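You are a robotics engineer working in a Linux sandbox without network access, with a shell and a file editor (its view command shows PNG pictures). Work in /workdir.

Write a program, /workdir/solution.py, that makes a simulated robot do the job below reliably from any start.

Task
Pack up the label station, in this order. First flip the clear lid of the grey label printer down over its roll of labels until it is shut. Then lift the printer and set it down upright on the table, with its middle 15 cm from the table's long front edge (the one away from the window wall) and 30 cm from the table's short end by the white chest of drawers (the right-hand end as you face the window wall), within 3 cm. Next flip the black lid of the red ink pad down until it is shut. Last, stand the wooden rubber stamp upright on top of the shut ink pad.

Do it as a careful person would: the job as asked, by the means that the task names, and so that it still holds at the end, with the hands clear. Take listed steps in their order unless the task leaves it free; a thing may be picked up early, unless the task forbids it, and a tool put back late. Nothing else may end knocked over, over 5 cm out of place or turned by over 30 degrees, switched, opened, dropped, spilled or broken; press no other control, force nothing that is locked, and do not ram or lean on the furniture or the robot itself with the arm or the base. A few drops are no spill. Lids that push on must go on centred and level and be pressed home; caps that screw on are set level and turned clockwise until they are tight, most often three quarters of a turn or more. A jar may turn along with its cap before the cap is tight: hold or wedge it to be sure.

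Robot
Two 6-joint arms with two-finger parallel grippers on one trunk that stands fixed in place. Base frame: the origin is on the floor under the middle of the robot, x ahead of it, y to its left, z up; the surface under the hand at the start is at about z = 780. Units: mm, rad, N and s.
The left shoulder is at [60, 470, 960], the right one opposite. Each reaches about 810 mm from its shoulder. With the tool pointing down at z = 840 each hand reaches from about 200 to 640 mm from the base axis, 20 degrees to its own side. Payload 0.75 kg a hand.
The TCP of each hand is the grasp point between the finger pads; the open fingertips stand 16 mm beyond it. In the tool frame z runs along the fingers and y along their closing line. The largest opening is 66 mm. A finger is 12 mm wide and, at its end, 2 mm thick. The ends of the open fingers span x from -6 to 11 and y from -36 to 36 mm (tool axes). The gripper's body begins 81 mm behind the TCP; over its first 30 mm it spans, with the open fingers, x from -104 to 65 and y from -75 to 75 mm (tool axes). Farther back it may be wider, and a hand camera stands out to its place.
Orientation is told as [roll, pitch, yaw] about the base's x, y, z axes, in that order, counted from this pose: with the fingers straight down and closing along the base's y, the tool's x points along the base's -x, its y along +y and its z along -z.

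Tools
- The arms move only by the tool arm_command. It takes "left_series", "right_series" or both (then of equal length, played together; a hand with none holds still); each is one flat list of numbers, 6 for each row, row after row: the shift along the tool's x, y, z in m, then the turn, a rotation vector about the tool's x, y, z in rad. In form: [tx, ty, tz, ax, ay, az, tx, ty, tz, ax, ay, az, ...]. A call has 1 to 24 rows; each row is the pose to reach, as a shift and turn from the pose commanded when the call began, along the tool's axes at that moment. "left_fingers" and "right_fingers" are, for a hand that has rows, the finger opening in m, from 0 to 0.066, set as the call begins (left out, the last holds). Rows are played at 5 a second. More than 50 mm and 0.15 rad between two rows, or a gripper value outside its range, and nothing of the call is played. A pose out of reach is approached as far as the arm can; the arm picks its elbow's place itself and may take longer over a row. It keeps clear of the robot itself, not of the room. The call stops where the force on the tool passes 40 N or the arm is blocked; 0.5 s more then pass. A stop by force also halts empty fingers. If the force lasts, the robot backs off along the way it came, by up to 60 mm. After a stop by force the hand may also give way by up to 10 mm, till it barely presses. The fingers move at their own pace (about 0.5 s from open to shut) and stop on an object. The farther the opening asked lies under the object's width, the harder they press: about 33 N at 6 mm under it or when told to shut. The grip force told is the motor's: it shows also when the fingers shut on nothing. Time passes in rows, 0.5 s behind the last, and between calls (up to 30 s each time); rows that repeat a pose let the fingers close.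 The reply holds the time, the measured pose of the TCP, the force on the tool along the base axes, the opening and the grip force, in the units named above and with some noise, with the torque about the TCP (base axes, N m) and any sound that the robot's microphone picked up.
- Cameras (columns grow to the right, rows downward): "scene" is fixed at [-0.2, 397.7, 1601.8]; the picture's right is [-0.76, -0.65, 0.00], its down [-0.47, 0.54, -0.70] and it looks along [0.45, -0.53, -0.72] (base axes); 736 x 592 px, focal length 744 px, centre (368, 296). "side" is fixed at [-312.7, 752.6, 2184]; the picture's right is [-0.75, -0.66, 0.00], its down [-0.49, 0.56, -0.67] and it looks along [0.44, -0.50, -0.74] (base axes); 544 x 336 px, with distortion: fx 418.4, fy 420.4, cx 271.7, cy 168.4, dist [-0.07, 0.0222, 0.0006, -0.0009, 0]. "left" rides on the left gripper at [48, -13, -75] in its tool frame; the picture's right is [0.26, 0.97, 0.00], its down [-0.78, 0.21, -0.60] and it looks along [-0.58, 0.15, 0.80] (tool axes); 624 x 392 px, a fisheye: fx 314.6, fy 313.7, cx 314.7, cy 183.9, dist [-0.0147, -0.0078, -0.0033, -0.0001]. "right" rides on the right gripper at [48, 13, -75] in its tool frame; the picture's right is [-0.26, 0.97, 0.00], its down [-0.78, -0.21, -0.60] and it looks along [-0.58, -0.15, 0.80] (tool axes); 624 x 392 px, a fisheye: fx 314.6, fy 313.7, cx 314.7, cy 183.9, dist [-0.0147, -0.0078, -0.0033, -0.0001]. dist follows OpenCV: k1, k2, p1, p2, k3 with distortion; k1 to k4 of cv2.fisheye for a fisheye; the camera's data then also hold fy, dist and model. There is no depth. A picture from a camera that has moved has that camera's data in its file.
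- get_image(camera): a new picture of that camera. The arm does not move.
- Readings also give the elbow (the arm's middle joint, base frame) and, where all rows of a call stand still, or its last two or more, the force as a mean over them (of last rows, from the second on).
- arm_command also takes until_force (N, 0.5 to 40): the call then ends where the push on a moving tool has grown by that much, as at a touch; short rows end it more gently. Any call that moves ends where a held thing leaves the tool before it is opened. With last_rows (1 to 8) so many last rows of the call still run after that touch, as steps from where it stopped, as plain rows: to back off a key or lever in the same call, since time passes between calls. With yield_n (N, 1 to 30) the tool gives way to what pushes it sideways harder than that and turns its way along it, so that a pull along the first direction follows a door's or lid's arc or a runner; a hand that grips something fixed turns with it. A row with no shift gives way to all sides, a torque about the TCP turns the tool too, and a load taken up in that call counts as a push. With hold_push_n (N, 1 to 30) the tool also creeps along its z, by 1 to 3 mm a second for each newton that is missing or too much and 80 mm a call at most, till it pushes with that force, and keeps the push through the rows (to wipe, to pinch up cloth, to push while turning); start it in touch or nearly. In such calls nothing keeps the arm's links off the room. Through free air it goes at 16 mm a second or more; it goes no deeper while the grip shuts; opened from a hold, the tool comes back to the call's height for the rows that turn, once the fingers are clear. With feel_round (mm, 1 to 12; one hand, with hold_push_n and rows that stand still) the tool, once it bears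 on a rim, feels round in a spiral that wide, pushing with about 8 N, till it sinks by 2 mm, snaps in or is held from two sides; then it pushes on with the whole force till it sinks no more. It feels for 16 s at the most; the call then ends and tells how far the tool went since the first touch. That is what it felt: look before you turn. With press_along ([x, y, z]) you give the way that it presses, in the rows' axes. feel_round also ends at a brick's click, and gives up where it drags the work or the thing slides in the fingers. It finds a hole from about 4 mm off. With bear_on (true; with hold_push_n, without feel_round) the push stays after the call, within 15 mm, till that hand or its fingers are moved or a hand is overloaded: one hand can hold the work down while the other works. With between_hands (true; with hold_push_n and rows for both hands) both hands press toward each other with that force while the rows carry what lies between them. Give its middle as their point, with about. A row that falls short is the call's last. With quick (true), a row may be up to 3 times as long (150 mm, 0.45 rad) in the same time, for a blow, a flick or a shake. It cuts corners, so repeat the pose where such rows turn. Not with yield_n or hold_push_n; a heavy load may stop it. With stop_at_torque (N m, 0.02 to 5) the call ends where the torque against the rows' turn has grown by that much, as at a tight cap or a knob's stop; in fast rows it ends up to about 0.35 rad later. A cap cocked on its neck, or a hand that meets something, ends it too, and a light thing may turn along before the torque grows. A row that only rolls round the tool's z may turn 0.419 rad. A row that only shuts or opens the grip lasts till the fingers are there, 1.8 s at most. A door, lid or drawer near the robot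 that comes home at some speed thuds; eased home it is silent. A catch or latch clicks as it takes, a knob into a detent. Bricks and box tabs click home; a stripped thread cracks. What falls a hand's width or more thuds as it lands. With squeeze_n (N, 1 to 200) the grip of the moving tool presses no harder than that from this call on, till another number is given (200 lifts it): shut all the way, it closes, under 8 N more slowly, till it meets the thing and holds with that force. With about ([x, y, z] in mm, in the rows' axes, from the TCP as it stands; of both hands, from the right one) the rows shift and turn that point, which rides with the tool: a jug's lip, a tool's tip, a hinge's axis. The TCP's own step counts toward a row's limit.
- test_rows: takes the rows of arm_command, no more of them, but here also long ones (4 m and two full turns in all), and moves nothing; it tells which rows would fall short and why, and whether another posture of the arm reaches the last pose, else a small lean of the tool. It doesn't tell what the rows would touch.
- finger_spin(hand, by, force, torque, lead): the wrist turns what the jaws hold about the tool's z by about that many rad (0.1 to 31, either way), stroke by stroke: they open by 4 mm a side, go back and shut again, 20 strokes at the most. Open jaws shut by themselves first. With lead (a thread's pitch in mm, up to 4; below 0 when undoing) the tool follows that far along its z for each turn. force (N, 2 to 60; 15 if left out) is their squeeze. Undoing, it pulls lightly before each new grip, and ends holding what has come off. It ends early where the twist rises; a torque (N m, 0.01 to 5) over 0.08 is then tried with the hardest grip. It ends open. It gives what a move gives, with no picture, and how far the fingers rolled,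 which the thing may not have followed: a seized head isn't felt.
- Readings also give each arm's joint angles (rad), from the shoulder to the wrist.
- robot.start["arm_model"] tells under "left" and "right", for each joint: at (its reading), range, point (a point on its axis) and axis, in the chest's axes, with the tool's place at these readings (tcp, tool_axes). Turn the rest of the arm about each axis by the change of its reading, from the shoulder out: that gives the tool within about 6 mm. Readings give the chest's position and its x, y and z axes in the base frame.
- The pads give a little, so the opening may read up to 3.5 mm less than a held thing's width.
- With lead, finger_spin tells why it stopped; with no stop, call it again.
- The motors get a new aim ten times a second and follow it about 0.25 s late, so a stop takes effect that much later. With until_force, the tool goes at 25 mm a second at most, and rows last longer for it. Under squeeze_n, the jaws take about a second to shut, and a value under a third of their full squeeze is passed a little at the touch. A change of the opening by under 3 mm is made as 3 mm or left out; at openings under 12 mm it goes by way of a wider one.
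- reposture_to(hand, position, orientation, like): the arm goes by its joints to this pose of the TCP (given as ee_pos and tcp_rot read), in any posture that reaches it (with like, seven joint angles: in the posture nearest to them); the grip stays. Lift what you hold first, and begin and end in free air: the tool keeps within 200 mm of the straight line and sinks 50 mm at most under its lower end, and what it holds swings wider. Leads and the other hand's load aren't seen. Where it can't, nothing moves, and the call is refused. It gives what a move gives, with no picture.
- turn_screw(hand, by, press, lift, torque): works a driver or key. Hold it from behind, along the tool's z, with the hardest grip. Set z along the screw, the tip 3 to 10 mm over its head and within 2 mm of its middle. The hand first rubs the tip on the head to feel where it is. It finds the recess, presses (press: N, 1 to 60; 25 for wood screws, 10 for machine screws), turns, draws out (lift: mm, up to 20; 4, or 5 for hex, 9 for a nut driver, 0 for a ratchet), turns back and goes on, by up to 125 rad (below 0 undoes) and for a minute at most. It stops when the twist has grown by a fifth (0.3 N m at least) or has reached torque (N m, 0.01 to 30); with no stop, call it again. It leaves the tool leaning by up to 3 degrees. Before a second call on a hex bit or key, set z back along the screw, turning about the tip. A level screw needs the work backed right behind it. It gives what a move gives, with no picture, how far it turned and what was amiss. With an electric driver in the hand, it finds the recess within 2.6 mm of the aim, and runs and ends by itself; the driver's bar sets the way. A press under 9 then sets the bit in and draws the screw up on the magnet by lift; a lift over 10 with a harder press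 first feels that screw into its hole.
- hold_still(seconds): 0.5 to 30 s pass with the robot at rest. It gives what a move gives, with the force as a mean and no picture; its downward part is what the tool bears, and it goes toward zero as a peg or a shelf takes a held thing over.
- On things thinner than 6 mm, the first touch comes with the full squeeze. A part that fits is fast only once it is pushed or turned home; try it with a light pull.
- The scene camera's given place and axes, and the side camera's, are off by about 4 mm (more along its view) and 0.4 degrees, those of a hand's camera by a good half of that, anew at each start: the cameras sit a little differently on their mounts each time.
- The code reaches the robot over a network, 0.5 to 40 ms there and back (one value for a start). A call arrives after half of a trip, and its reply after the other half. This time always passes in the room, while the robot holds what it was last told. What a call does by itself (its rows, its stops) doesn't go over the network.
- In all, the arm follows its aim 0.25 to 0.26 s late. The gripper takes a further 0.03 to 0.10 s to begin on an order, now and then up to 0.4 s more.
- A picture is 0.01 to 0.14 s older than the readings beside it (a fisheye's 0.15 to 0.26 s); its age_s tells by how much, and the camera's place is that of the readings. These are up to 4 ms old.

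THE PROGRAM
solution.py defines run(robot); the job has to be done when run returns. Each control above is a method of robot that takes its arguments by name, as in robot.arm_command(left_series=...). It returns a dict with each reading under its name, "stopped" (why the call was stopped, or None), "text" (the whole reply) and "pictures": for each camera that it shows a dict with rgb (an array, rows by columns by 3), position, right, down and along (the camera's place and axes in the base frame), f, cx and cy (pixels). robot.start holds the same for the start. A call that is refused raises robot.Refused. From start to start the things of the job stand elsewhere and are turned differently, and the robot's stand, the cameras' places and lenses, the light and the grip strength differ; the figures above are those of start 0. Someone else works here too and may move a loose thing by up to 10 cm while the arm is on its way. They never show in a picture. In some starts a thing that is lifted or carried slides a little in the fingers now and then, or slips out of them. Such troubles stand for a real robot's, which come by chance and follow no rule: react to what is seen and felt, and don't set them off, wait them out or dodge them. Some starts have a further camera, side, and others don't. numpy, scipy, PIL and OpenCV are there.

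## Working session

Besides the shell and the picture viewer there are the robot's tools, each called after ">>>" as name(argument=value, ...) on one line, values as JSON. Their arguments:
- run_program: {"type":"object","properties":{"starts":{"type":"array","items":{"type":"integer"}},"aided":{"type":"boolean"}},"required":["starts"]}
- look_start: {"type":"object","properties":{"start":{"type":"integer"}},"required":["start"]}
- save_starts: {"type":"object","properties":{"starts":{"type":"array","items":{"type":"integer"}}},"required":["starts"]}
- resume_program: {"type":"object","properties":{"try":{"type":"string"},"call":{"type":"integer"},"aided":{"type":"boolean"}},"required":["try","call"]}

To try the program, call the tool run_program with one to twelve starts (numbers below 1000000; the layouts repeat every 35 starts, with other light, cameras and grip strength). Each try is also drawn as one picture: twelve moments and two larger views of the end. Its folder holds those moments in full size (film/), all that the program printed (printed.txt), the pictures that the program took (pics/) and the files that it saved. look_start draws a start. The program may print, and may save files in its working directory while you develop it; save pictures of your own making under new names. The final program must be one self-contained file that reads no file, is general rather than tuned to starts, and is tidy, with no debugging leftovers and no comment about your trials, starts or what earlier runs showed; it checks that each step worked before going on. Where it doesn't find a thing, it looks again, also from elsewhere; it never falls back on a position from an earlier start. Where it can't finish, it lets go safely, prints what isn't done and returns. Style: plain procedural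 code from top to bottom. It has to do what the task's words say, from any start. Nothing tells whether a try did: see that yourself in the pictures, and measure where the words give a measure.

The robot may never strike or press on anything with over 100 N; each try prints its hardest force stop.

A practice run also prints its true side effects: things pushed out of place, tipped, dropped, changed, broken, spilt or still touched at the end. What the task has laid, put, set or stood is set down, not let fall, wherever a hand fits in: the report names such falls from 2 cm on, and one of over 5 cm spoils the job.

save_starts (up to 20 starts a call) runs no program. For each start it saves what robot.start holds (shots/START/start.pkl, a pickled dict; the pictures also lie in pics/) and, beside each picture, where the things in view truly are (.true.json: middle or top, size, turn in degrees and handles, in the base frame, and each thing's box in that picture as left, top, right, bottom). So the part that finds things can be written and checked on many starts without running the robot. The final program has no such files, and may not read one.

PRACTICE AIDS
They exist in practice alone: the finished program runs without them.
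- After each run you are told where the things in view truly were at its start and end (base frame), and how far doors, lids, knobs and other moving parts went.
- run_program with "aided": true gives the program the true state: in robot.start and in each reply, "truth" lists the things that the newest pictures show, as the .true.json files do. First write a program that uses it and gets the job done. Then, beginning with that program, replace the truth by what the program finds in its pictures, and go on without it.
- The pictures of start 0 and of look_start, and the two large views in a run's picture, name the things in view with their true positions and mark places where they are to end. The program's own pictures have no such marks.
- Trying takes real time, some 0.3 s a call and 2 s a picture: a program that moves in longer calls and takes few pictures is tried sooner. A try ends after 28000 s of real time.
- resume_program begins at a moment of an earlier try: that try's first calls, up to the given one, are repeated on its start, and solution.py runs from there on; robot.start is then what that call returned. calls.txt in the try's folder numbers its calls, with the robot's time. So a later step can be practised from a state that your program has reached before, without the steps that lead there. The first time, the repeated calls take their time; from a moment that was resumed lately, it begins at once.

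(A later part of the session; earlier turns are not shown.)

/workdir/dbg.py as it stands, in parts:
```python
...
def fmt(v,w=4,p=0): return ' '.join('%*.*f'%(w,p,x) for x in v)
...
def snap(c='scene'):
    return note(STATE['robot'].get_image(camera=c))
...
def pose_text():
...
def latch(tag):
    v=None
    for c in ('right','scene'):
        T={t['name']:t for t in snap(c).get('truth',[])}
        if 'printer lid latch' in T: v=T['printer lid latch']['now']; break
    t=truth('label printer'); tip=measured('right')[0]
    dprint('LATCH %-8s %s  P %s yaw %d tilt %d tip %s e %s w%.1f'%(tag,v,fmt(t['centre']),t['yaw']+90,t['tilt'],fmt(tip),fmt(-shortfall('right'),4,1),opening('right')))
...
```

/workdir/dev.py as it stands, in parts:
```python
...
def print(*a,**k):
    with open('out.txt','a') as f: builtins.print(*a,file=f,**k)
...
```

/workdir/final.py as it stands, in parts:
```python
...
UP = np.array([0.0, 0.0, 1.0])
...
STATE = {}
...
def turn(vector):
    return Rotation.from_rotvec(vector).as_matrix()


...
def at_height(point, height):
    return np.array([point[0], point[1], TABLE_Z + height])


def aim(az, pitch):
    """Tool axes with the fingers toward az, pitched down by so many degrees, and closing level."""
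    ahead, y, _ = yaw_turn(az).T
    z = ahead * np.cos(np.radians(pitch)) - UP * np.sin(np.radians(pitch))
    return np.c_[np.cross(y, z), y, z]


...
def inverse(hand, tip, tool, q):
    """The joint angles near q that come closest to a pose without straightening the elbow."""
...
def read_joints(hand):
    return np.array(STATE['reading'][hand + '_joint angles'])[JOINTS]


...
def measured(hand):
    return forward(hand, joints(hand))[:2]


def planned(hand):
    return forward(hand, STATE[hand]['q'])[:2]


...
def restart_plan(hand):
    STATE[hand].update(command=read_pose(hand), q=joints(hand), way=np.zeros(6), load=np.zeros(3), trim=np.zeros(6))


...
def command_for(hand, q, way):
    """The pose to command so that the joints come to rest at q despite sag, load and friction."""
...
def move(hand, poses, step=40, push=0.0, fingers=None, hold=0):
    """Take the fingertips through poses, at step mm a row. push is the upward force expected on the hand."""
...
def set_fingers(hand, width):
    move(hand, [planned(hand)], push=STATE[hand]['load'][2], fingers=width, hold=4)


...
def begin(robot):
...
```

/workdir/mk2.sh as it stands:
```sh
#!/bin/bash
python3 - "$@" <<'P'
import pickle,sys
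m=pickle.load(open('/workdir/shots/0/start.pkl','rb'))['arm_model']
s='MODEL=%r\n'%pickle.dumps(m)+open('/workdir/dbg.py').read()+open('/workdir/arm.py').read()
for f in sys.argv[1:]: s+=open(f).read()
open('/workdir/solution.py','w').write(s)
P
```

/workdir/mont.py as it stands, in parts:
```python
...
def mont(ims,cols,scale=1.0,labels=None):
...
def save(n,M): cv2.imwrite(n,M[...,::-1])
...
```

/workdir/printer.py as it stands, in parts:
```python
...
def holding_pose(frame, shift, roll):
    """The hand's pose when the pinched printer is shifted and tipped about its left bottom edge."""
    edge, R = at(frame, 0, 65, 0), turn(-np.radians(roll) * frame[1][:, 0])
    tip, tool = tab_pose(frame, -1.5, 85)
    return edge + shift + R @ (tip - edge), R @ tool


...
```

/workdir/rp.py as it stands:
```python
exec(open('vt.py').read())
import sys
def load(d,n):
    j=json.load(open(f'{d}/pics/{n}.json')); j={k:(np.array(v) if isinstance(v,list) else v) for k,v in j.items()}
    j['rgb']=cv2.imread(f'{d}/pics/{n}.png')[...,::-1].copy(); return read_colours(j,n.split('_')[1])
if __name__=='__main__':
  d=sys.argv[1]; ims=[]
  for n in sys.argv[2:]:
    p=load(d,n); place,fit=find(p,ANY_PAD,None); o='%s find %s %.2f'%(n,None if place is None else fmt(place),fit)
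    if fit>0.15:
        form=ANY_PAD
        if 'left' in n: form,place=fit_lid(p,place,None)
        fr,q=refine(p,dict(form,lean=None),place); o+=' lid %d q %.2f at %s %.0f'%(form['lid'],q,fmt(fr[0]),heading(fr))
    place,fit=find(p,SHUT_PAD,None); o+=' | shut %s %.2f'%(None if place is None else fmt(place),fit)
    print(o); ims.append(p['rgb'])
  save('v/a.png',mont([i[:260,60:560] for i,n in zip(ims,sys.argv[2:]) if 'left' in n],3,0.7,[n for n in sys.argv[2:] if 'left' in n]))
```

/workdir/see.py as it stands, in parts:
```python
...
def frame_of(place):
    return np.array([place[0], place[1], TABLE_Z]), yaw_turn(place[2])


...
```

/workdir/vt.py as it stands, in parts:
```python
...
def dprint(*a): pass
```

>>> run_program(starts=[5094,5095,5096,5097,5098,5099,5100,5101])

```text
start 5094: the program ran to its end; ended at 115 s after 77 calls; force stops 6, the hardest at 40 N; side effects: printer lid is still touched; printer latch is still touched; picture: runs/099_start5094/film.png
truly, at the start (base frame, mm): printer lid middle [569.0, -147.0, 890.0], turned to 105.0 degrees (shut 0.0, open 105.0); label printer middle [421.0, -147.0, 820.0], turned -90.0 degrees; sorting table top [706.0, 258.0, 780.0], turned -90.0 degrees; ink pad lid middle [484.0, 85.0, 822.0], turned to 100.3 degrees (shut 0.0, open 178.0); rubber stamp middle [414.0, 391.0, 819.0], turned -75.0 degrees; ink pad middle [436.0, 93.0, 787.0], turned -100.0 degrees; printer power switch middle [372.0, -107.0, 859.0], turned to -12.0 degrees (shut -12.0, open 12.0); print key middle [373.0, -187.0, 858.0], slid to -0.0 (shut 0.0, open 3.0); printer lid latch middle [408.0, -192.0, 864.0], slid to -0.0 (shut 0.0, open 6.0); label roll middle [465.0, -147.0, 828.0],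 turned 0.0 degrees
truly, at the end (base frame, mm): printer lid middle [517.0, -333.0, 956.0], turned to 0.3 degrees (shut 0.0, open 105.0); label printer middle [458.0, -323.0, 914.0], turned -116.0 degrees; sorting table top [706.0, 258.0, 780.0], turned -90.0 degrees; ink pad lid middle [484.0, 85.0, 822.0], turned to 100.3 degrees (shut 0.0, open 178.0); rubber stamp middle [414.0, 391.0, 819.0], turned -75.0 degrees; ink pad middle [436.0, 93.0, 787.0], turned -100.0 degrees; printer lid latch middle [438.0, -340.0, 973.0], slid to 0.2 (shut 0.0, open 6.0); printer power switch middle [440.0, -255.0, 938.0], turned to -12.0 degrees (shut -12.0, open 12.0); print key middle [408.0, -322.0, 967.0], slid to -0.0 (shut 0.0, open 3.0); label roll middle [501.0, -338.0, 918.0], turned -101.0 degrees; delivery card middle [630.0, -260.0, 780.0], turned -90.0 degrees; parcel scale tare button middle [655.0, -101.0, 809.0], slid to -0.0 (shut 0.0, open 2.0); parcel scale middle [770.0, -20.0, 794.0], turned -90.0 degrees
truly, parts that move: printer lid turns from 0 (shut) to 105 (open) degrees: 105 at the start, -0 to 105 on the way, 0.3 at the end; ink pad lid turns from 0 (shut) to 178 (open) degrees: 100.3 at the start, 100.3 to 100.3 on the way, 100.3 at the end; printer power switch turns from -12 (shut) to 12 (open) degrees: -12 at the start, -12 to -12 on the way, -12 at the end; print key slides from 0 (shut) to 3 (open) mm: -0 at the start, -0 to -0 on the way, -0 at the end; printer lid latch slides from 0 (shut) to 6 (open) mm: -0 at the start, -0 to 2.9 on the way, 0.2 at the end; parcel scale tare button slides from 0 (shut) to 2 (open) mm: -0 at the start, -0 to -0 on the way, -0 at the end; clear key slides from 0 (shut) to 3 (open) mm: -0 at the start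, -0 to -0 on the way, -0 at the end; booking dial turns from -45 (shut) to 45 (open) degrees: 45 at the start, 45 to 45 on the way, 45 at the end
Stopped because the right arm is stopped on its way. Not done: put the printer in its place; shut the ink pad's lid; stand the stamp on the ink pad.
The right hand is not drawn back because the right arm is stopped on its way.

start 5095: the program ran to its end; ended at 245 s after 156 calls; force stops 0; side effects: none; picture: runs/099_start5095/film.png
truly, at the start (base frame, mm): printer lid middle [578.0, -128.0, 890.0], turned to 105.0 degrees (shut 0.0, open 105.0); label printer middle [430.0, -128.0, 820.0], turned -90.0 degrees; sorting table top [756.0, 207.0, 780.0], turned -90.0 degrees; ink pad lid middle [429.0, 178.0, 822.0], turned to 100.3 degrees (shut 0.0, open 178.0); rubber stamp middle [464.0, 333.0, 819.0], turned 74.0 degrees; ink pad middle [477.0, 187.0, 787.0], turned 101.0 degrees; printer power switch middle [381.0, -88.0, 859.0], turned to -12.0 degrees (shut -12.0, open 12.0); print key middle [382.0, -168.0, 858.0], slid to -0.0 (shut 0.0, open 3.0); printer lid latch middle [417.0, -173.0, 864.0], slid to -0.0 (shut 0.0, open 6.0); label roll middle [474.0, -128.0, 828.0], turned 0.0 degrees
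truly, at the end (base frame, mm): printer lid middle [529.0, -312.0, 868.0], turned to 0.3 degrees (shut 0.0, open 105.0); label printer middle [474.0, -318.0, 820.0], turned -84.0 degrees; sorting table top [756.0, 207.0, 780.0], turned -90.0 degrees; ink pad lid middle [501.0, 183.0, 794.0], turned to -0.0 degrees (shut 0.0, open 178.0); rubber stamp middle [501.0, 182.0, 835.0], turned 60.0 degrees; ink pad middle [502.0, 183.0, 787.0], turned 102.0 degrees; print key middle [430.0, -363.0, 858.0], slid to -0.0 (shut 0.0, open 3.0); printer lid latch middle [466.0, -364.0, 864.0], slid to -0.0 (shut 0.0, open 6.0); printer power switch middle [422.0, -283.0, 859.0], turned to -12.0 degrees (shut -12.0, open 12.0); label roll middle [534.0, -309.0, 828.0], turned -174.0 degrees
truly, parts that move: printer lid turns from 0 (shut) to 105 (open) degrees: 105 at the start, -0 to 105 on the way, 0.3 at the end; ink pad lid turns from 0 (shut) to 178 (open) degrees: 100.3 at the start, -0 to 178 on the way, -0 at the end; printer power switch turns from -12 (shut) to 12 (open) degrees: -12 at the start, -12 to -12 on the way, -12 at the end; print key slides from 0 (shut) to 3 (open) mm: -0 at the start, -0 to -0 on the way, -0 at the end; printer lid latch slides from 0 (shut) to 6 (open) mm: -0 at the start, -0 to 3 on the way, -0 at the end; parcel scale tare button slides from 0 (shut) to 2 (open) mm: -0 at the start, -0 to -0 on the way, -0 at the end
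The label station is packed up.

start 5096: the program ran to its end; ended at 280 s after 187 calls; force stops 1, the hardest at 40 N; side effects: none; picture: runs/099_start5096/film.png
truly, at the start (base frame, mm): printer lid middle [502.0, -124.0, 890.0], turned to 105.0 degrees (shut 0.0, open 105.0); label printer middle [354.0, -124.0, 820.0], turned -90.0 degrees; sorting table top [656.0, 258.0, 780.0], turned -90.0 degrees; ink pad lid middle [379.0, 88.0, 822.0], turned to 100.3 degrees (shut 0.0, open 178.0); rubber stamp middle [373.0, 358.0, 819.0], turned -17.0 degrees; ink pad middle [374.0, 40.0, 787.0], turned -7.0 degrees; printer power switch middle [305.0, -84.0, 859.0], turned to -12.0 degrees (shut -12.0, open 12.0); print key middle [306.0, -164.0, 858.0], slid to -0.0 (shut 0.0, open 3.0); printer lid latch middle [341.0, -169.0, 864.0], slid to -0.0 (shut 0.0, open 6.0); label roll middle [398.0, -124.0, 828.0], turned 0.0 degrees
truly, at the end (base frame, mm): printer lid middle [438.0, -253.0, 868.0], turned to -0.0 degrees (shut 0.0, open 105.0); label printer middle [383.0, -253.0, 820.0], turned -90.0 degrees; sorting table top [656.0, 258.0, 780.0], turned -90.0 degrees; ink pad lid middle [378.0, 58.0, 794.0], turned to -0.0 degrees (shut 0.0, open 178.0); rubber stamp middle [379.0, 57.0, 835.0], turned -50.0 degrees; ink pad middle [378.0, 57.0, 787.0], turned -7.0 degrees; printer lid latch middle [370.0, -298.0, 864.0], slid to -0.0 (shut 0.0, open 6.0); print key middle [335.0, -293.0, 858.0], slid to -0.0 (shut 0.0, open 3.0); printer power switch middle [334.0, -213.0, 859.0], turned to -12.0 degrees (shut -12.0, open 12.0); label roll middle [444.0, -252.0, 828.0], turned -180.0 degrees; mailing bag middle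 [647.0, 475.0, 795.0], turned -70.0 degrees; delivery card middle [580.0, -260.0, 780.0], turned -90.0 degrees
truly, parts that move: printer lid turns from 0 (shut) to 105 (open) degrees: 105 at the start, -0 to 105 on the way, -0 at the end; ink pad lid turns from 0 (shut) to 178 (open) degrees: 100.3 at the start, -0 to 178 on the way, -0 at the end; printer power switch turns from -12 (shut) to 12 (open) degrees: -12 at the start, -12 to -12 on the way, -12 at the end; print key slides from 0 (shut) to 3 (open) mm: -0 at the start, -0 to -0 on the way, -0 at the end; printer lid latch slides from 0 (shut) to 6 (open) mm: -0 at the start, -0 to 3.8 on the way, -0 at the end; parcel scale tare button slides from 0 (shut) to 2 (open) mm: -0 at the start, -0 to -0 on the way, -0 at the end; clear key slides from 0 (shut) to 3 (open) mm: -0 at the start, -0 to -0 on the way, -0 at the end
The label station is packed up.

start 5097: the program ran to its end; ended at 434 s after 303 calls; force stops 1, the hardest at 40 N; side effects: none; picture: runs/099_start5097/film.png
truly, at the start (base frame, mm): printer lid middle [558.0, -173.0, 890.0], turned to 105.0 degrees (shut 0.0, open 105.0); label printer middle [410.0, -173.0, 820.0], turned -90.0 degrees; sorting table top [706.0, 208.0, 780.0], turned -90.0 degrees; ink pad lid middle [340.0, 109.0, 822.0], turned to 100.3 degrees (shut 0.0, open 178.0); rubber stamp middle [319.0, 234.0, 819.0], turned -4.0 degrees; ink pad middle [369.0, 70.0, 787.0], turned 37.0 degrees; printer lid latch middle [397.0, -218.0, 864.0], slid to -0.0 (shut 0.0, open 6.0); print key middle [362.0, -213.0, 858.0], slid to -0.0 (shut 0.0, open 3.0); printer power switch middle [361.0, -133.0, 859.0], turned to -12.0 degrees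 (shut -12.0, open 12.0); label roll middle [454.0, -173.0, 828.0], turned 0.0 degrees; parcel scale tare button middle [655.0, -151.0, 809.0], slid to -0.0 (shut 0.0, open 2.0); delivery card middle [630.0, -310.0, 780.0], turned -90.0 degrees
truly, at the end (base frame, mm): printer lid middle [480.0, -307.0, 868.0], turned to -0.0 degrees (shut 0.0, open 105.0); label printer middle [425.0, -306.0, 820.0], turned -90.0 degrees; sorting table top [706.0, 208.0, 780.0], turned -90.0 degrees; ink pad lid middle [324.0, 101.0, 784.0], turned to 178.0 degrees (shut 0.0, open 178.0); rubber stamp middle [319.0, 234.0, 819.0], turned -4.0 degrees; ink pad middle [377.0, 52.0, 787.0], turned 47.0 degrees; print key middle [377.0, -346.0, 858.0], slid to -0.0 (shut 0.0, open 3.0); printer lid latch middle [412.0, -351.0, 864.0], slid to -0.0 (shut 0.0, open 6.0); printer power switch middle [377.0, -266.0, 859.0], turned to -12.0 degrees (shut -12.0, open 12.0); label roll middle [480.0, -307.0, 828.0], turned 180.0 degrees; delivery card middle [630.0, -310.0, 780.0], turned -90.0 degrees
truly, parts that move: printer lid turns from 0 (shut) to 105 (open) degrees: 105 at the start, -0 to 105 on the way, -0 at the end; ink pad lid turns from 0 (shut) to 178 (open) degrees: 100.3 at the start, 100.3 to 178 on the way, 178 at the end; printer lid latch slides from 0 (shut) to 6 (open) mm: -0 at the start, -0 to 1.7 on the way, -0 at the end; print key slides from 0 (shut) to 3 (open) mm: -0 at the start, -0 to -0 on the way, -0 at the end; printer power switch turns from -12 (shut) to 12 (open) degrees: -12 at the start, -12 to -12 on the way, -12 at the end; parcel scale tare button slides from 0 (shut) to 2 (open) mm: -0 at the start, -0 to -0 on the way, -0 at the end; clear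 key slides from 0 (shut) to 3 (open) mm: -0 at the start, -0 to -0 on the way, -0 at the end
Stopped because the ink pad's lid does not shut. Not done: shut the ink pad's lid; stand the stamp on the ink pad.

start 5098: the program ran to its end; ended at 325 s after 186 calls; force stops 0; side effects: none; picture: runs/099_start5098/film.png
truly, at the start (base frame, mm): printer lid middle [580.0, -172.0, 890.0], turned to 105.0 degrees (shut 0.0, open 105.0); label printer middle [432.0, -172.0, 820.0], turned -90.0 degrees; sorting table top [706.0, 208.0, 780.0], turned -90.0 degrees; ink pad lid middle [485.0, 78.0, 822.0], turned to 100.3 degrees (shut 0.0, open 178.0); rubber stamp middle [460.0, 239.0, 819.0], turned 94.0 degrees; ink pad middle [440.0, 59.0, 787.0], turned -67.0 degrees; print key middle [384.0, -212.0, 858.0], slid to -0.0 (shut 0.0, open 3.0); printer power switch middle [383.0, -132.0, 859.0], turned to -12.0 degrees (shut -12.0, open 12.0); printer lid latch middle [419.0, -217.0, 864.0], slid to -0.0 (shut 0.0, open 6.0); label roll middle [476.0, -172.0, 828.0], turned 0.0 degrees
truly, at the end (base frame, mm): printer lid middle [484.0, -309.0, 868.0], turned to -0.0 degrees (shut 0.0, open 105.0); label printer middle [429.0, -308.0, 820.0], turned -91.0 degrees; sorting table top [706.0, 208.0, 780.0], turned -90.0 degrees; ink pad lid middle [453.0, 60.0, 794.0], turned to -0.0 degrees (shut 0.0, open 178.0); rubber stamp middle [452.0, 55.0, 835.0], turned 78.0 degrees; ink pad middle [452.0, 59.0, 787.0], turned -69.0 degrees; print key middle [381.0, -348.0, 858.0], slid to -0.0 (shut 0.0, open 3.0); printer lid latch middle [416.0, -353.0, 864.0], slid to -0.0 (shut 0.0, open 6.0); printer power switch middle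 [381.0, -268.0, 859.0], turned to -12.0 degrees (shut -12.0, open 12.0); label roll middle [474.0, -312.0, 828.0], turned -1.0 degrees; delivery card middle [630.0, -310.0, 780.0], turned -90.0 degrees
truly, parts that move: printer lid turns from 0 (shut) to 105 (open) degrees: 105 at the start, -0 to 105 on the way, -0 at the end; ink pad lid turns from 0 (shut) to 178 (open) degrees: 100.3 at the start, -0 to 178 on the way, -0 at the end; print key slides from 0 (shut) to 3 (open) mm: -0 at the start, -0 to -0 on the way, -0 at the end; printer power switch turns from -12 (shut) to 12 (open) degrees: -12 at the start, -12 to -12 on the way, -12 at the end; printer lid latch slides from 0 (shut) to 6 (open) mm: -0 at the start, -0 to 3.9 on the way, -0 at the end; parcel scale tare button slides from 0 (shut) to 2 (open) mm: -0 at the start, -0 to -0 on the way, -0 at the end; clear key slides from 0 (shut) to 3 (open) mm: -0 at the start, -0 to -0 on the way, -0 at the end; booking dial turns from -45 (shut) to 45 (open) degrees: 45 at the start, 45 to 45 on the way, 45 at the end
The label station is packed up.

start 5099: the program ran to its end; ended at 340 s after 226 calls; force stops 0; side effects: none; picture: runs/099_start5099/film.png
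truly, at the start (base frame, mm): printer lid middle [622.0, -114.0, 890.0], turned to 105.0 degrees (shut 0.0, open 105.0); label printer middle [474.0, -114.0, 820.0], turned -90.0 degrees; sorting table top [706.0, 307.0, 780.0], turned -90.0 degrees; ink pad lid middle [404.0, 71.0, 822.0], turned to 100.3 degrees (shut 0.0, open 178.0); rubber stamp middle [455.0, 241.0, 819.0], turned -106.0 degrees; ink pad middle [446.0, 94.0, 787.0], turned 118.0 degrees; print key middle [426.0, -154.0, 858.0], slid to -0.0 (shut 0.0, open 3.0); printer lid latch middle [461.0, -159.0, 864.0], slid to -0.0 (shut 0.0, open 6.0); printer power switch middle [425.0, -74.0, 859.0], turned to -12.0 degrees (shut -12.0, open 12.0); label roll middle [518.0, -114.0, 828.0], turned 0.0 degrees; delivery card middle [630.0, -210.0, 780.0], turned -90.0 degrees; parcel scale tare button middle [655.0, -51.0, 809.0], slid to -0.0 (shut 0.0, open 2.0)
truly, at the end (base frame, mm): printer lid middle [486.0, -207.0, 868.0], turned to 0.3 degrees (shut 0.0, open 105.0); label printer middle [431.0, -203.0, 820.0], turned -94.0 degrees; sorting table top [706.0, 307.0, 780.0], turned -90.0 degrees; ink pad lid middle [459.0, 95.0, 794.0], turned to -0.0 degrees (shut 0.0, open 178.0); rubber stamp middle [463.0, 92.0, 835.0], turned -119.0 degrees; ink pad middle [460.0, 95.0, 787.0], turned 119.0 degrees; printer lid latch middle [415.0, -247.0, 864.0], slid to -0.0 (shut 0.0, open 6.0); print key middle [381.0, -240.0, 858.0], slid to -0.0 (shut 0.0, open 3.0); printer power switch middle [386.0, -160.0, 859.0], turned to -12.0 degrees (shut -12.0, open 12.0); label roll middle [488.0, -205.0, 828.0], turned 176.0 degrees; mailing bag middle [697.0, 525.0, 795.0], turned -70.0 degrees
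truly, parts that move: printer lid turns from 0 (shut) to 105 (open) degrees: 105 at the start, -0 to 105 on the way, 0.3 at the end; ink pad lid turns from 0 (shut) to 178 (open) degrees: 100.3 at the start, -0 to 178 on the way, -0 at the end; print key slides from 0 (shut) to 3 (open) mm: -0 at the start, -0 to -0 on the way, -0 at the end; printer lid latch slides from 0 (shut) to 6 (open) mm: -0 at the start, -0 to 0.8 on the way, -0 at the end; printer power switch turns from -12 (shut) to 12 (open) degrees: -12 at the start, -12 to -12 on the way, -12 at the end; parcel scale tare button slides from 0 (shut) to 2 (open) mm: -0 at the start, -0 to -0 on the way, -0 at the end; clear key slides from 0 (shut) to 3 (open) mm: -0 at the start, -0 to -0 on the way, -0 at the end; scanner trigger slides from 0 (shut) to 4 (open) mm: -0 at the start, -0 to -0 on the way, -0 at the end
The label station is packed up.

start 5100: the program ran to its end; ended at 314 s after 182 calls; force stops 0; side effects: none; picture: runs/099_start5100/film.png
truly, at the start (base frame, mm): printer lid middle [594.0, -93.0, 890.0], turned to 105.0 degrees (shut 0.0, open 105.0); label printer middle [446.0, -93.0, 820.0], turned -90.0 degrees; sorting table top [656.0, 208.0, 780.0], turned -90.0 degrees; ink pad lid middle [369.0, 21.0, 822.0], turned to 100.3 degrees (shut 0.0, open 178.0); rubber stamp middle [270.0, 193.0, 819.0], turned 54.0 degrees; ink pad middle [381.0, 68.0, 787.0], turned 166.0 degrees; print key middle [398.0, -133.0, 858.0], slid to -0.0 (shut 0.0, open 3.0); printer lid latch middle [433.0, -138.0, 864.0], slid to -0.0 (shut 0.0, open 6.0); printer power switch middle [397.0, -53.0, 859.0], turned to -12.0 degrees (shut -12.0, open 12.0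); label roll middle [490.0, -93.0, 828.0], turned 0.0 degrees; parcel scale tare button middle [605.0, -151.0, 809.0], slid to -0.0 (shut 0.0, open 2.0); delivery card middle [580.0, -310.0, 780.0], turned -90.0 degrees
truly, at the end (base frame, mm): printer lid middle [425.0, -310.0, 868.0], turned to -0.0 degrees (shut 0.0, open 105.0); label printer middle [370.0, -312.0, 820.0], turned -88.0 degrees; sorting table top [656.0, 208.0, 780.0], turned -90.0 degrees; ink pad lid middle [388.0, 80.0, 794.0], turned to -0.0 degrees (shut 0.0, open 178.0); rubber stamp middle [398.0, 78.0, 835.0], turned 57.0 degrees; ink pad middle [389.0, 81.0, 787.0], turned 169.0 degrees; printer lid latch middle [359.0, -357.0, 864.0], slid to -0.0 (shut 0.0, open 6.0); print key middle [323.0, -353.0, 858.0], slid to -0.0 (shut 0.0, open 3.0); printer power switch middle [321.0, -273.0, 859.0], turned to -12.0 degrees (shut -12.0, open 12.0); label roll middle [431.0, -307.0, 828.0], turned -178.0 degrees; delivery card middle [580.0, -310.0, 780.0], turned -90.0 degrees; mailing bag middle [647.0, 425.0, 795.0], turned -70.0 degrees
truly, parts that move: printer lid turns from 0 (shut) to 105 (open) degrees: 105 at the start, -0 to 105 on the way, -0 at the end; ink pad lid turns from 0 (shut) to 178 (open) degrees: 100.3 at the start, -0 to 178 on the way, -0 at the end; print key slides from 0 (shut) to 3 (open) mm: -0 at the start, -0 to -0 on the way, -0 at the end; printer lid latch slides from 0 (shut) to 6 (open) mm: -0 at the start, -0 to 0.6 on the way, -0 at the end; printer power switch turns from -12 (shut) to 12 (open) degrees: -12 at the start, -12 to -12 on the way, -12 at the end; parcel scale tare button slides from 0 (shut) to 2 (open) mm: -0 at the start, -0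 to -0 on the way, -0 at the end; booking dial turns from -45 (shut) to 45 (open) degrees: 45 at the start, 45 to 45 on the way, 45 at the end; clear key slides from 0 (shut) to 3 (open) mm: -0 at the start, -0 to -0 on the way, -0 at the end
The label station is packed up.

start 5101: the program ran to its end; ended at 258 s after 153 calls; force stops 0; side effects: none; picture: runs/099_start5101/film.png
truly, at the start (base frame, mm): printer lid middle [576.0, -110.0, 890.0], turned to 105.0 degrees (shut 0.0, open 105.0); label printer middle [428.0, -110.0, 820.0], turned -90.0 degrees; sorting table top [706.0, 207.0, 780.0], turned -90.0 degrees; ink pad lid middle [364.0, 61.0, 822.0], turned to 100.3 degrees (shut 0.0, open 178.0); rubber stamp middle [498.0, 246.0, 819.0], turned -159.0 degrees; ink pad middle [368.0, 109.0, 787.0], turned 175.0 degrees; print key middle [380.0, -150.0, 858.0], slid to -0.0 (shut 0.0, open 3.0); printer lid latch middle [415.0, -155.0, 864.0], slid to -0.0 (shut 0.0, open 6.0); printer power switch middle [379.0, -70.0, 859.0], turned to -12.0 degrees (shut -12.0, open 12.0); label roll middle [472.0, -110.0, 828.0], turned 0.0 degrees; parcel scale tare button middle [655.0, -151.0, 809.0], slid to -0.0 (shut 0.0, open 2.0)
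truly, at the end (base frame, mm): printer lid middle [483.0, -295.0, 868.0], turned to 0.3 degrees (shut 0.0, open 105.0); label printer middle [428.0, -294.0, 820.0], turned -90.0 degrees; sorting table top [706.0, 207.0, 780.0], turned -90.0 degrees; ink pad lid middle [375.0, 112.0, 794.0], turned to -0.0 degrees (shut 0.0, open 178.0); rubber stamp middle [378.0, 114.0, 835.0], turned -180.0 degrees; ink pad middle [375.0, 113.0, 787.0], turned 178.0 degrees; print key middle [380.0, -334.0, 858.0], slid to -0.0 (shut 0.0, open 3.0); printer lid latch middle [415.0, -339.0, 864.0], slid to -0.0 (shut 0.0, open 6.0); printer power switch middle [380.0, -254.0, 859.0], turned to -12.0 degrees (shut -12.0, open 12.0); label roll middle [489.0, -292.0, 828.0], turned 180.0 degrees; delivery card middle [630.0, -310.0, 780.0], turned -90.0 degrees
truly, parts that move: printer lid turns from 0 (shut) to 105 (open) degrees: 105 at the start, -0 to 105 on the way, 0.3 at the end; ink pad lid turns from 0 (shut) to 178 (open) degrees: 100.3 at the start, -0 to 178 on the way, -0 at the end; print key slides from 0 (shut) to 3 (open) mm: -0 at the start, -0 to -0 on the way, -0 at the end; printer lid latch slides from 0 (shut) to 6 (open) mm: -0 at the start, -0 to 0.2 on the way, -0 at the end; printer power switch turns from -12 (shut) to 12 (open) degrees: -12 at the start, -12 to -12 on the way, -12 at the end; parcel scale tare button slides from 0 (shut) to 2 (open) mm: -0 at the start, -0 to -0 on the way, -0 at the end; booking dial turns from -45 (shut) to 45 (open) degrees: 45 at the start, 45 to 45 on the way, 45 at the end
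The label station is packed up.
```

```bash
cd /workdir && cut -c1-200 runs/099_start5094/out.txt; ls runs/099_start5094/pics | grep png | tr '\n' ' '
```

```text
  t  3 scene printer q0.58 at  422 -148  780 yaw    1 lean 0.0
  mount right -0.7  1.1  2.9 0.50
  t  8 right printer q0.86 at  416 -158  778 yaw   -2 lean 2.3 zero  0.0  0.0  0.0  0.0  0.0  0.0
    ->  427 -150 1
  mount right -0.5  0.6  2.2 0.47
  t 12 right printer q0.78 at  427 -149  776 yaw    1 lean 0.3 zero  0.4  0.0  0.0 -1.0 -1.5 -2.4
    ->  426 -148 1
  >> ['heard: click']
click0 t 21 tip   25  -36  106 d373 e  3  -1   5 F  1   0   9 lag  1  -4  -8 w0.0 g16 
  mount right  0.4  2.0  2.4 0.41
  goal  429 -254  780 -0.5
  mount right -0.4  2.3  2.4 0.32
  goal  429 -253  780 -0.5
  mount right -0.8  2.2  2.0 0.44
  t 35 right printer q0.78 at  426 -148  781 yaw    0 lean 0.2 zero  0.4 -0.1 -0.1 -0.8 -1.5 -2.4
    ->  427 -148 0
down   t 40 tip   -3    0   91 d473 e -1  -1   0 F  3   2   7 lag  3   4  -6 w57.7 g0 
shut   t 45 tip   -2    1   84 d471 e -0  -0  -1 F -6  -5   3 lag  3   6  -3 w48.0 g23 
hop r 488 way    5 -101    0 of    5 -101    0 roll 19
leg    t 53 tip    1  -63  125 d490 e -2   3  -0 F  4   4 -11 lag  4  51  -1 w48.0 g24 
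leg    t 60 tip    0 -101   84 d413 e -3  -1   1 F  8   9   6 lag  8  30  -7 w47.6 g22 
  hang 0.30 27
  mount right -0.1  1.9  2.4 0.29
  t 72 right printer q0.67 at  410 -263  808 yaw    4 lean 2.5 zero  0.4 -0.1 -0.1 -0.8 -1.6 -2.4
    ->  417 -268 4
  mount right -0.0  1.5  2.7 0.30
  t 74 right printer q0.67 at  396 -284  807 yaw    6 lean 2.6 zero  0.5  0.5  0.3 -0.0 -3.1 -2.2
    ->  403 -289 6
  mount right -0.6  1.5  2.0 0.32
  t 76 right printer q0.68 at  381 -301  810 yaw   10 lean 1.2 zero  0.5  0.9  0.7  0.7 -4.2 -1.9
    ->  390 -312 9
  mount right -0.0  0.9  2.9 0.33
  t 78 right printer q0.69 at  367 -325  812 yaw   13 lean 1.4 zero  0.6  1.2  1.2  1.0 -5.0 -1.7
    ->  377 -335 12
  t 78 scene printer q0.62 at  369 -309  780 yaw   15 lean 0.0
  mount right -0.9  2.0  2.6 0.34
  t 81 right printer q0.69 at  349 -325  812 yaw   18 lean 1.5 zero  0.6  1.5  1.7  1.5 -5.7 -1.5
    ->  359 -338 16
  mount right -0.8  1.1  2.4 0.35
  t 83 right printer q0.70 at  338 -352  815 yaw   20 lean 1.1 zero  0.4  1.6  2.3  1.9 -6.2  0.3
    ->  350 -365 20
  mount right -0.3  0.8  2.8 0.37
  t 85 right printer q0.70 at  331 -383  815 yaw   24 lean 1.5 zero  0.5  1.7  3.0  2.1 -6.6  0.4
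    ->  342 -393 24
  mount right -0.3  0.9  2.7 0.37
  t 87 right printer q0.71 at  324 -410  816 yaw   28 lean 1.8 zero  0.6  1.7  3.8  2.5 -7.0  0.7
    ->  334 -420 27
  sight side label printer none -1.00
  t 91 scene printer q0.43 at  351 -369  780 yaw    7 lean 0.0
  mount right -0.9  1.3  2.3 0.35
  t 94 right printer q0.71 at  332 -385  819 yaw   11 lean 4.1 zero  0.8  1.6  4.7  2.8 -7.1  1.1
    ->  338 -398 9
  mount right -0.3  1.2  2.9 0.36
  t 96 right printer q0.68 at  318 -412  815 yaw   14 lean 2.7 zero  0.6  1.7  5.4  3.7 -7.4  2.8
    ->  326 -423 14
  mount right -0.9  1.1  2.6 0.36
  sight right label printer none -1.00
  sight side label printer none -1.00
  mount right -0.2  0.7  2.6 0.37
  t100 right printer q0.41 at  517 -287  826 yaw  -41 lean 5.8 zero  0.6  1.6  6.2  4.4 -7.7  2.9
    ->  535 -274 -40
  mount right -0.6  1.7  2.8 0.32
  t105 right printer q0.67 at  509 -270  811 yaw  -35 lean 2.9 zero -0.1  2.2  6.4  7.7 -7.6  1.1
    ->  512 -280 -35
  >> ['stopped in row 4 (right hand): the force on the tool passed its limit at 40 N (the readings are from after the stop); the commanded pose is now the measured one']
  >> ['stopped in row 4 (right hand): the force on the tool passed its limit at 40 N (the readings are from after the stop); the commanded pose is now the measured one']
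  >> ['stopped in row 4 (right hand): the force on the tool passed its limit at 40 N (the readings are from after the stop); the commanded pose is now the measured one']
  >> ['stopped in row 5 (right hand): the force on the tool passed its limit at 40 N (the readings are from after the stop); the commanded pose is now the measured one']
  >> ['stopped in row 5 (right hand): the force on the tool passed its limit at 40 N (the readings are from after the stop); the commanded pose is now the measured one']
  >> ['stopped in row 5 (right hand): the force on the tool passed its limit at 40 N (the readings are from after the stop); the commanded pose is now the measured one']
END ['put the printer in its place', "shut the ink pad's lid", 'stand the stamp on the ink pad']
000_left.png 000_right.png 000_scene.png 000_side.png 002_scene.png 004_right.png 007_right.png 017_right.png 019_right.png 022_right.png 043_right.png 047_right.png 049_right.png 052_right.png 054_right.png 056_right.png 057_scene.png 059_right.png 061_right.png 064_right.png 066_right.png 067_side.png 071_scene.png 073_right.png 075_right.png 078_right.png 079_side.png 081_right.png 084_right.png 
```

View /workdir/runs/099_start5094/film.png

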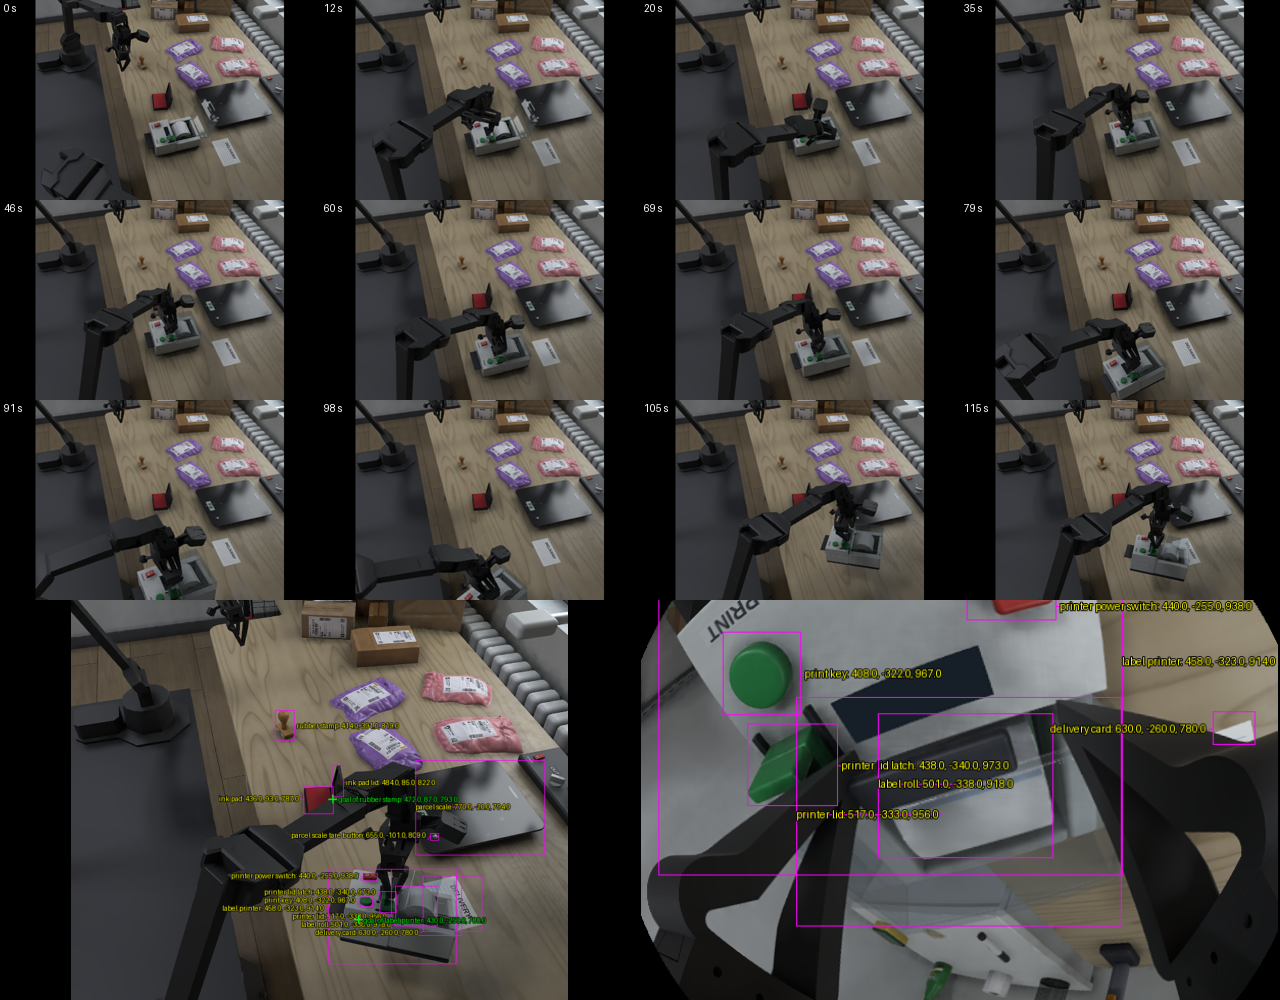

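```bash
cd /workdir && sed -n 30,52p runs/099_start5094/calls.txt | tr '\n' ';'; echo; cat m_rel.py; cat m_h.py; cat bx.sh; grep -h 'hang' runs/*/out.txt | sort | uniq -c | sort -k4 -n | tail -12; grep -h 'hang' runs/*/out.txt | wc -l; grep -h '^hop' runs/0[6-9]*/out.txt | wc -l; python3 - <<'E'
exec(open('/workdir/rp.py').read().split("if __name__")[0])
d='runs/099_start5094'
ns=['022_right','043_right','047_right','049_right']
save('v/a.png',mont([(255*(load(d,n)['rgb']/255.)**0.6).astype(np.uint8) for n in ns],2,1,ns))
E
```

```text
30 56.7 s arm_command;31 60.0 s arm_command;32 61.7 s arm_command;33 62.9 s arm_command;34 64.8 s arm_command;35 64.8 s get_image;36 68.5 s arm_command;37 70.4 s arm_command;38 70.4 s get_image;39 72.5 s arm_command;40 72.5 s get_image;41 74.5 s arm_command;42 74.5 s get_image;43 76.5 s arm_command;44 76.5 s get_image;45 78.5 s arm_command;46 78.5 s get_image;47 79.0 s get_image;48 80.8 s arm_command;49 80.8 s get_image;50 82.8 s arm_command;51 82.8 s get_image;52 84.8 s arm_command;
def restore():
    a=STATE['right']; a['zero']=np.radians([-0.3,-0.2,-0.2,3.6,1.0,1.7]); restart_plan('right')
    a['command']=forward('right',read_joints('right')-np.array([0,-25,-5,0,0,0])/1000)[:2]
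    tip,tool=measured('right'); a['q']=inverse('right',tip+[3,2,-3],tool,a['q']); a['way']=np.array([0,1,1,0,0,0.])
    for w1 in (-1,1):
      for w2 in (-1,1):
        dprint(w1,w2,fmt(command_for('right',a['q'],np.array([0,w1,w2,0,0,0.]))[0]-a['command'][0]))
def run(robot):
    robot.start['pictures']={'scene':0}
    begin(robot); restore()
    tip, tool = planned('right')
    STATE['right']['command']=command_for('right',STATE['right']['q'],STATE['right']['way'])
    set_fingers('right', 58); latch('open')
    T=tool@turn([np.radians(10),0,0])
    move('right', [(tip+4*UP, T)], 1); latch('roll')
    move('right', [(at_height(tip, 118), T)], 8)
    latch('end'); dprint(pose_text())
def run(robot):
    robot.start['pictures']={'scene':0}
    begin(robot); STATE['clear height']=150
    travel('left',*view_of('left', np.array([400, 330, TABLE_Z]), 55, 150),fingers=66); take_picture('left')
    travel('left',*PARKED['left'],fingers=66); take_picture('left')
    experiment()
./mk2.sh see.py look.py table.py printer.py pad.py m_h.py ${1:-m_p.py} && python3 -c "import solution"
      5   hang 0.58 3
      1   hang 0.58 4
      1   hang 0.63 4
      1   hang 0.64 4
      2   hang 0.60 4
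      2   hang 0.61 4
      1   hang 0.58 5
      1   hang 0.62 5
      1   hang 0.68 7
      1   hang 0.62 8
      1   hang 0.25 21
      1   hang 0.30 27
114
113
```

View /workdir/v/a.png

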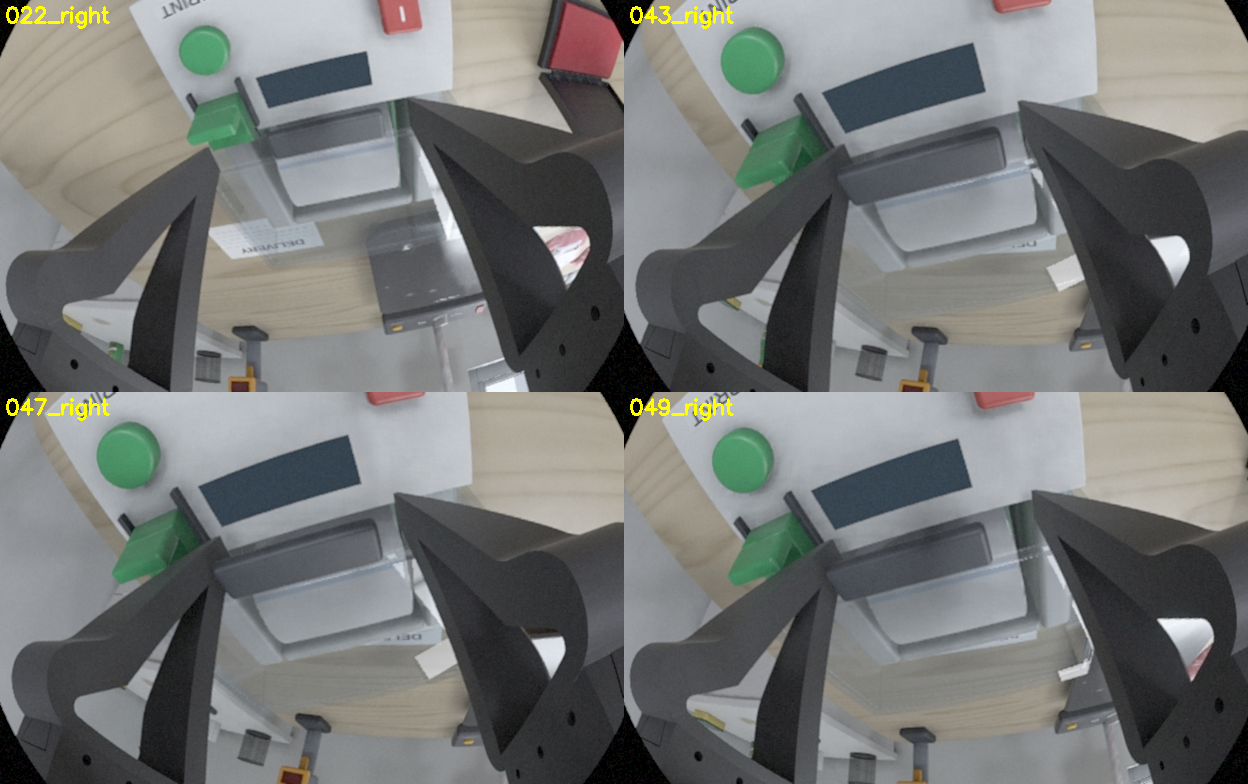

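```bash
cd /workdir && cat tab.py | head -30; python3 - <<'E'
import pickle,numpy as np
L=pickle.load(open('/workdir/runs/099_start5094/log.pkl','rb'))
for l in L[:8]: print(l['tag'],np.degrees(l['zero']['right']).round(2).tolist())
E
cat > m_j.py <<'E'
def restore():
    a=STATE['right']; a['zero']=np.radians([0.4,-0.1,-0.1,-0.8,-1.6,-2.4]); restart_plan('right'); a['mount']=np.array([-0.7,1.1,2.9]); a['mount fit']=0.5
    frame=frame_of([427+5,-148-101,0])
    tip,tool=holding_pose(frame,-2*UP,0)
    a['q']=inverse('right',tip,tool,a['q']); a['way']=np.array([-1,-1,1,0,0,0.])
    best=min(((np.abs(1000*(read_joints('right')-inverse('right',*command_for('right',a['q'],np.array([w0,w1,w2,0,0,0.])),a['q']))[:3]-[8,30,-7]).sum(),w0,w1,w2) for w0 in(-1,1) for w1 in (-1,1) for w2 in(-1,1)))
    dprint(best); a['way']=np.array([*best[1:],0,0,0.]); a['command']=command_for('right',a['q'],a['way'])
    return frame
def state(tag,frame):
    latch(tag); dprint('    ',pose_text(), 'tip', fmt(frame[1].T@(measured('right')[0]-frame[0]),4,1),'F',fmt(STATE['reading']['right_ft_force']))
def run(robot):
    robot.start['pictures']={'scene':0}
    begin(robot); frame=restore(); STATE['clear height']=150
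    experiment(frame)
E
cat > m_k.py <<'E'
def experiment(frame):
    state('held',frame)
    set_fingers('right', 58); state('open',frame)
    tip, tool = planned('right')
    halfway, leaning = (tool @ turn([np.radians(angle), 0, 0]) for angle in (5, 10))
    move('right', [(tip, tool), (tip + 2 * UP, halfway), (tip + 4 * UP, leaning)], 4); state('lean',frame)
    move('right', [(at_height(tip, 125), leaning)], 8, hold=2); state('up',frame)
    for p,az,pitch in (((300,-150,930),-40,25),((330,-120,900),-52,15)):
        move('left',[(np.array([330,100,1000.]),aim(-50,40)),(np.array(p,float),aim(az,pitch+25))],fingers=66,hold=3); snap('left')
E
./mk2.sh see.py look.py table.py printer.py pad.py m_j.py m_k.py && python3 -c "import solution"
```

```text
import json,pickle,glob,sys,os
import numpy as np
for s in sorted(int(os.path.basename(d)) for d in glob.glob('shots/*')):
    st=pickle.load(open(f'shots/{s}/start.pkl','rb'))
    T={}
    for f in glob.glob(f'shots/{s}/pics/*.true.json'):
        for t in json.load(open(f))['things']:
            T.setdefault(t['name'],t)
    g=lambda n,k: T[n].get(k) if n in T else None
    tb=T['sorting table']
    print(s,'cams',list(st['pictures']),'table',tb['top'],tb['size'],tb['yaw'],'scene',st['pictures']['scene']['position'],st['pictures']['scene']['f'])
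    print('   pr',g('label printer','centre'),g('label printer','size'),g('label printer','yaw'),'lid',g('printer lid','now'),'| pad',g('ink pad','centre'),g('ink pad','size'),g('ink pad','yaw'),g('ink pad lid','now'),'| st',g('rubber stamp','centre'),g('rubber stamp','size'),g('rubber stamp','yaw'),g('rubber stamp','tilt'))
    print('   ',[ (n,t['centre']) for n,t in T.items() if not any(k in n for k in ['print','ink','stamp','table','roll'])], st['left_ee_pos'],st['right_ee_pos'])
label printer green [0.0, 0.0, 0.0, 0.0, 0.0, 0.0]
label printer green [0.0, 0.0, 0.0, 0.0, 0.0, 0.0]
label printer green [0.41, 0.03, 0.0, -1.04, -1.53, -2.36]
corner [0.41, -0.1, -0.11, -0.75, -1.5, -2.43]
corner2 [0.41, -0.1, -0.11, -0.75, -1.5, -2.43]
label printer green [0.41, -0.1, -0.11, -0.75, -1.5, -2.43]
label printer green [0.41, -0.05, -0.09, -0.78, -1.63, -2.41]
label printer green [0.47, 0.49, 0.3, -0.03, -3.07, -2.19]
```

>>> resume_program(try="099_start5094", call=31, aided=true)

```text
start 5094: the program ran to its end; ended at 74 s after 15 calls; force stops 0; side effects: printer lid is still touched; printer latch is still touched; picture: runs/100_start5094/film.png
truly, at the start (base frame, mm): printer lid middle [569.0, -147.0, 890.0], turned to 105.0 degrees (shut 0.0, open 105.0); label printer middle [421.0, -147.0, 820.0], turned -90.0 degrees; sorting table top [706.0, 258.0, 780.0], turned -90.0 degrees; ink pad lid middle [484.0, 85.0, 822.0], turned to 100.3 degrees (shut 0.0, open 178.0); rubber stamp middle [414.0, 391.0, 819.0], turned -75.0 degrees; ink pad middle [436.0, 93.0, 787.0], turned -100.0 degrees; printer power switch middle [372.0, -107.0, 859.0], turned to -12.0 degrees (shut -12.0, open 12.0); print key middle [373.0, -187.0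, 858.0], slid to -0.0 (shut 0.0, open 3.0); printer lid latch middle [408.0, -192.0, 864.0], slid to -0.0 (shut 0.0, open 6.0); label roll middle [465.0, -147.0, 828.0], turned 0.0 degrees
truly, at the end (base frame, mm): printer lid middle [476.0, -254.0, 891.0], turned to 0.3 degrees (shut 0.0, open 105.0); label printer middle [421.0, -272.0, 846.0], turned -90.0 degrees; sorting table top [706.0, 258.0, 780.0], turned -90.0 degrees; ink pad lid middle [484.0, 85.0, 822.0], turned to 100.3 degrees (shut 0.0, open 178.0); rubber stamp middle [414.0, 391.0, 819.0], turned -75.0 degrees; ink pad middle [436.0, 93.0, 787.0], turned -100.0 degrees; printer lid latch middle [407.0, -297.0, 904.0], slid to 0.7 (shut 0.0, open 6.0); printer power switch middle [372.0, -220.0, 868.0], turned to -12.0 degrees (shut -12.0, open 12.0); print key middle [373.0, -294.0, 897.0], slid to -0.0 (shut 0.0, open 3.0); label roll middle [464.0, -266.0, 853.0], turned -64.0 degrees; delivery card middle [630.0, -260.0, 780.0], turned -90.0 degrees; parcel scale tare button middle [655.0, -101.0, 809.0], slid to -0.0 (shut 0.0, open 2.0); parcel scale middle [770.0, -20.0, 794.0], turned -90.0 degrees
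truly, parts that move: printer lid turns from 0 (shut) to 105 (open) degrees: 105 at the start, -0 to 105 on the way, 0.3 at the end; ink pad lid turns from 0 (shut) to 178 (open) degrees: 100.3 at the start, 100.3 to 100.3 on the way, 100.3 at the end; printer power switch turns from -12 (shut) to 12 (open) degrees: -12 at the start, -12 to -12 on the way, -12 at the end; print key slides from 0 (shut) to 3 (open) mm: -0 at the start, -0 to -0 on the way, -0 at the end; printer lid latch slides from 0 (shut) to 6 (open) mm: -0 at the start, -0 to 2.9 on the way, 0.7 at the end; parcel scale tare button slides from 0 (shut) to 2 (open) mm: -0 at the start, -0 to -0 on the way, -0 at the end; clear key slides from 0 (shut) to 3 (open) mm: -0 at the start, -0 to -0 on the way, -0 at the end; booking dial turns from -45 (shut) to 45 (open) degrees: 45 at the start, 45 to 45 on the way, 45 at the end
```

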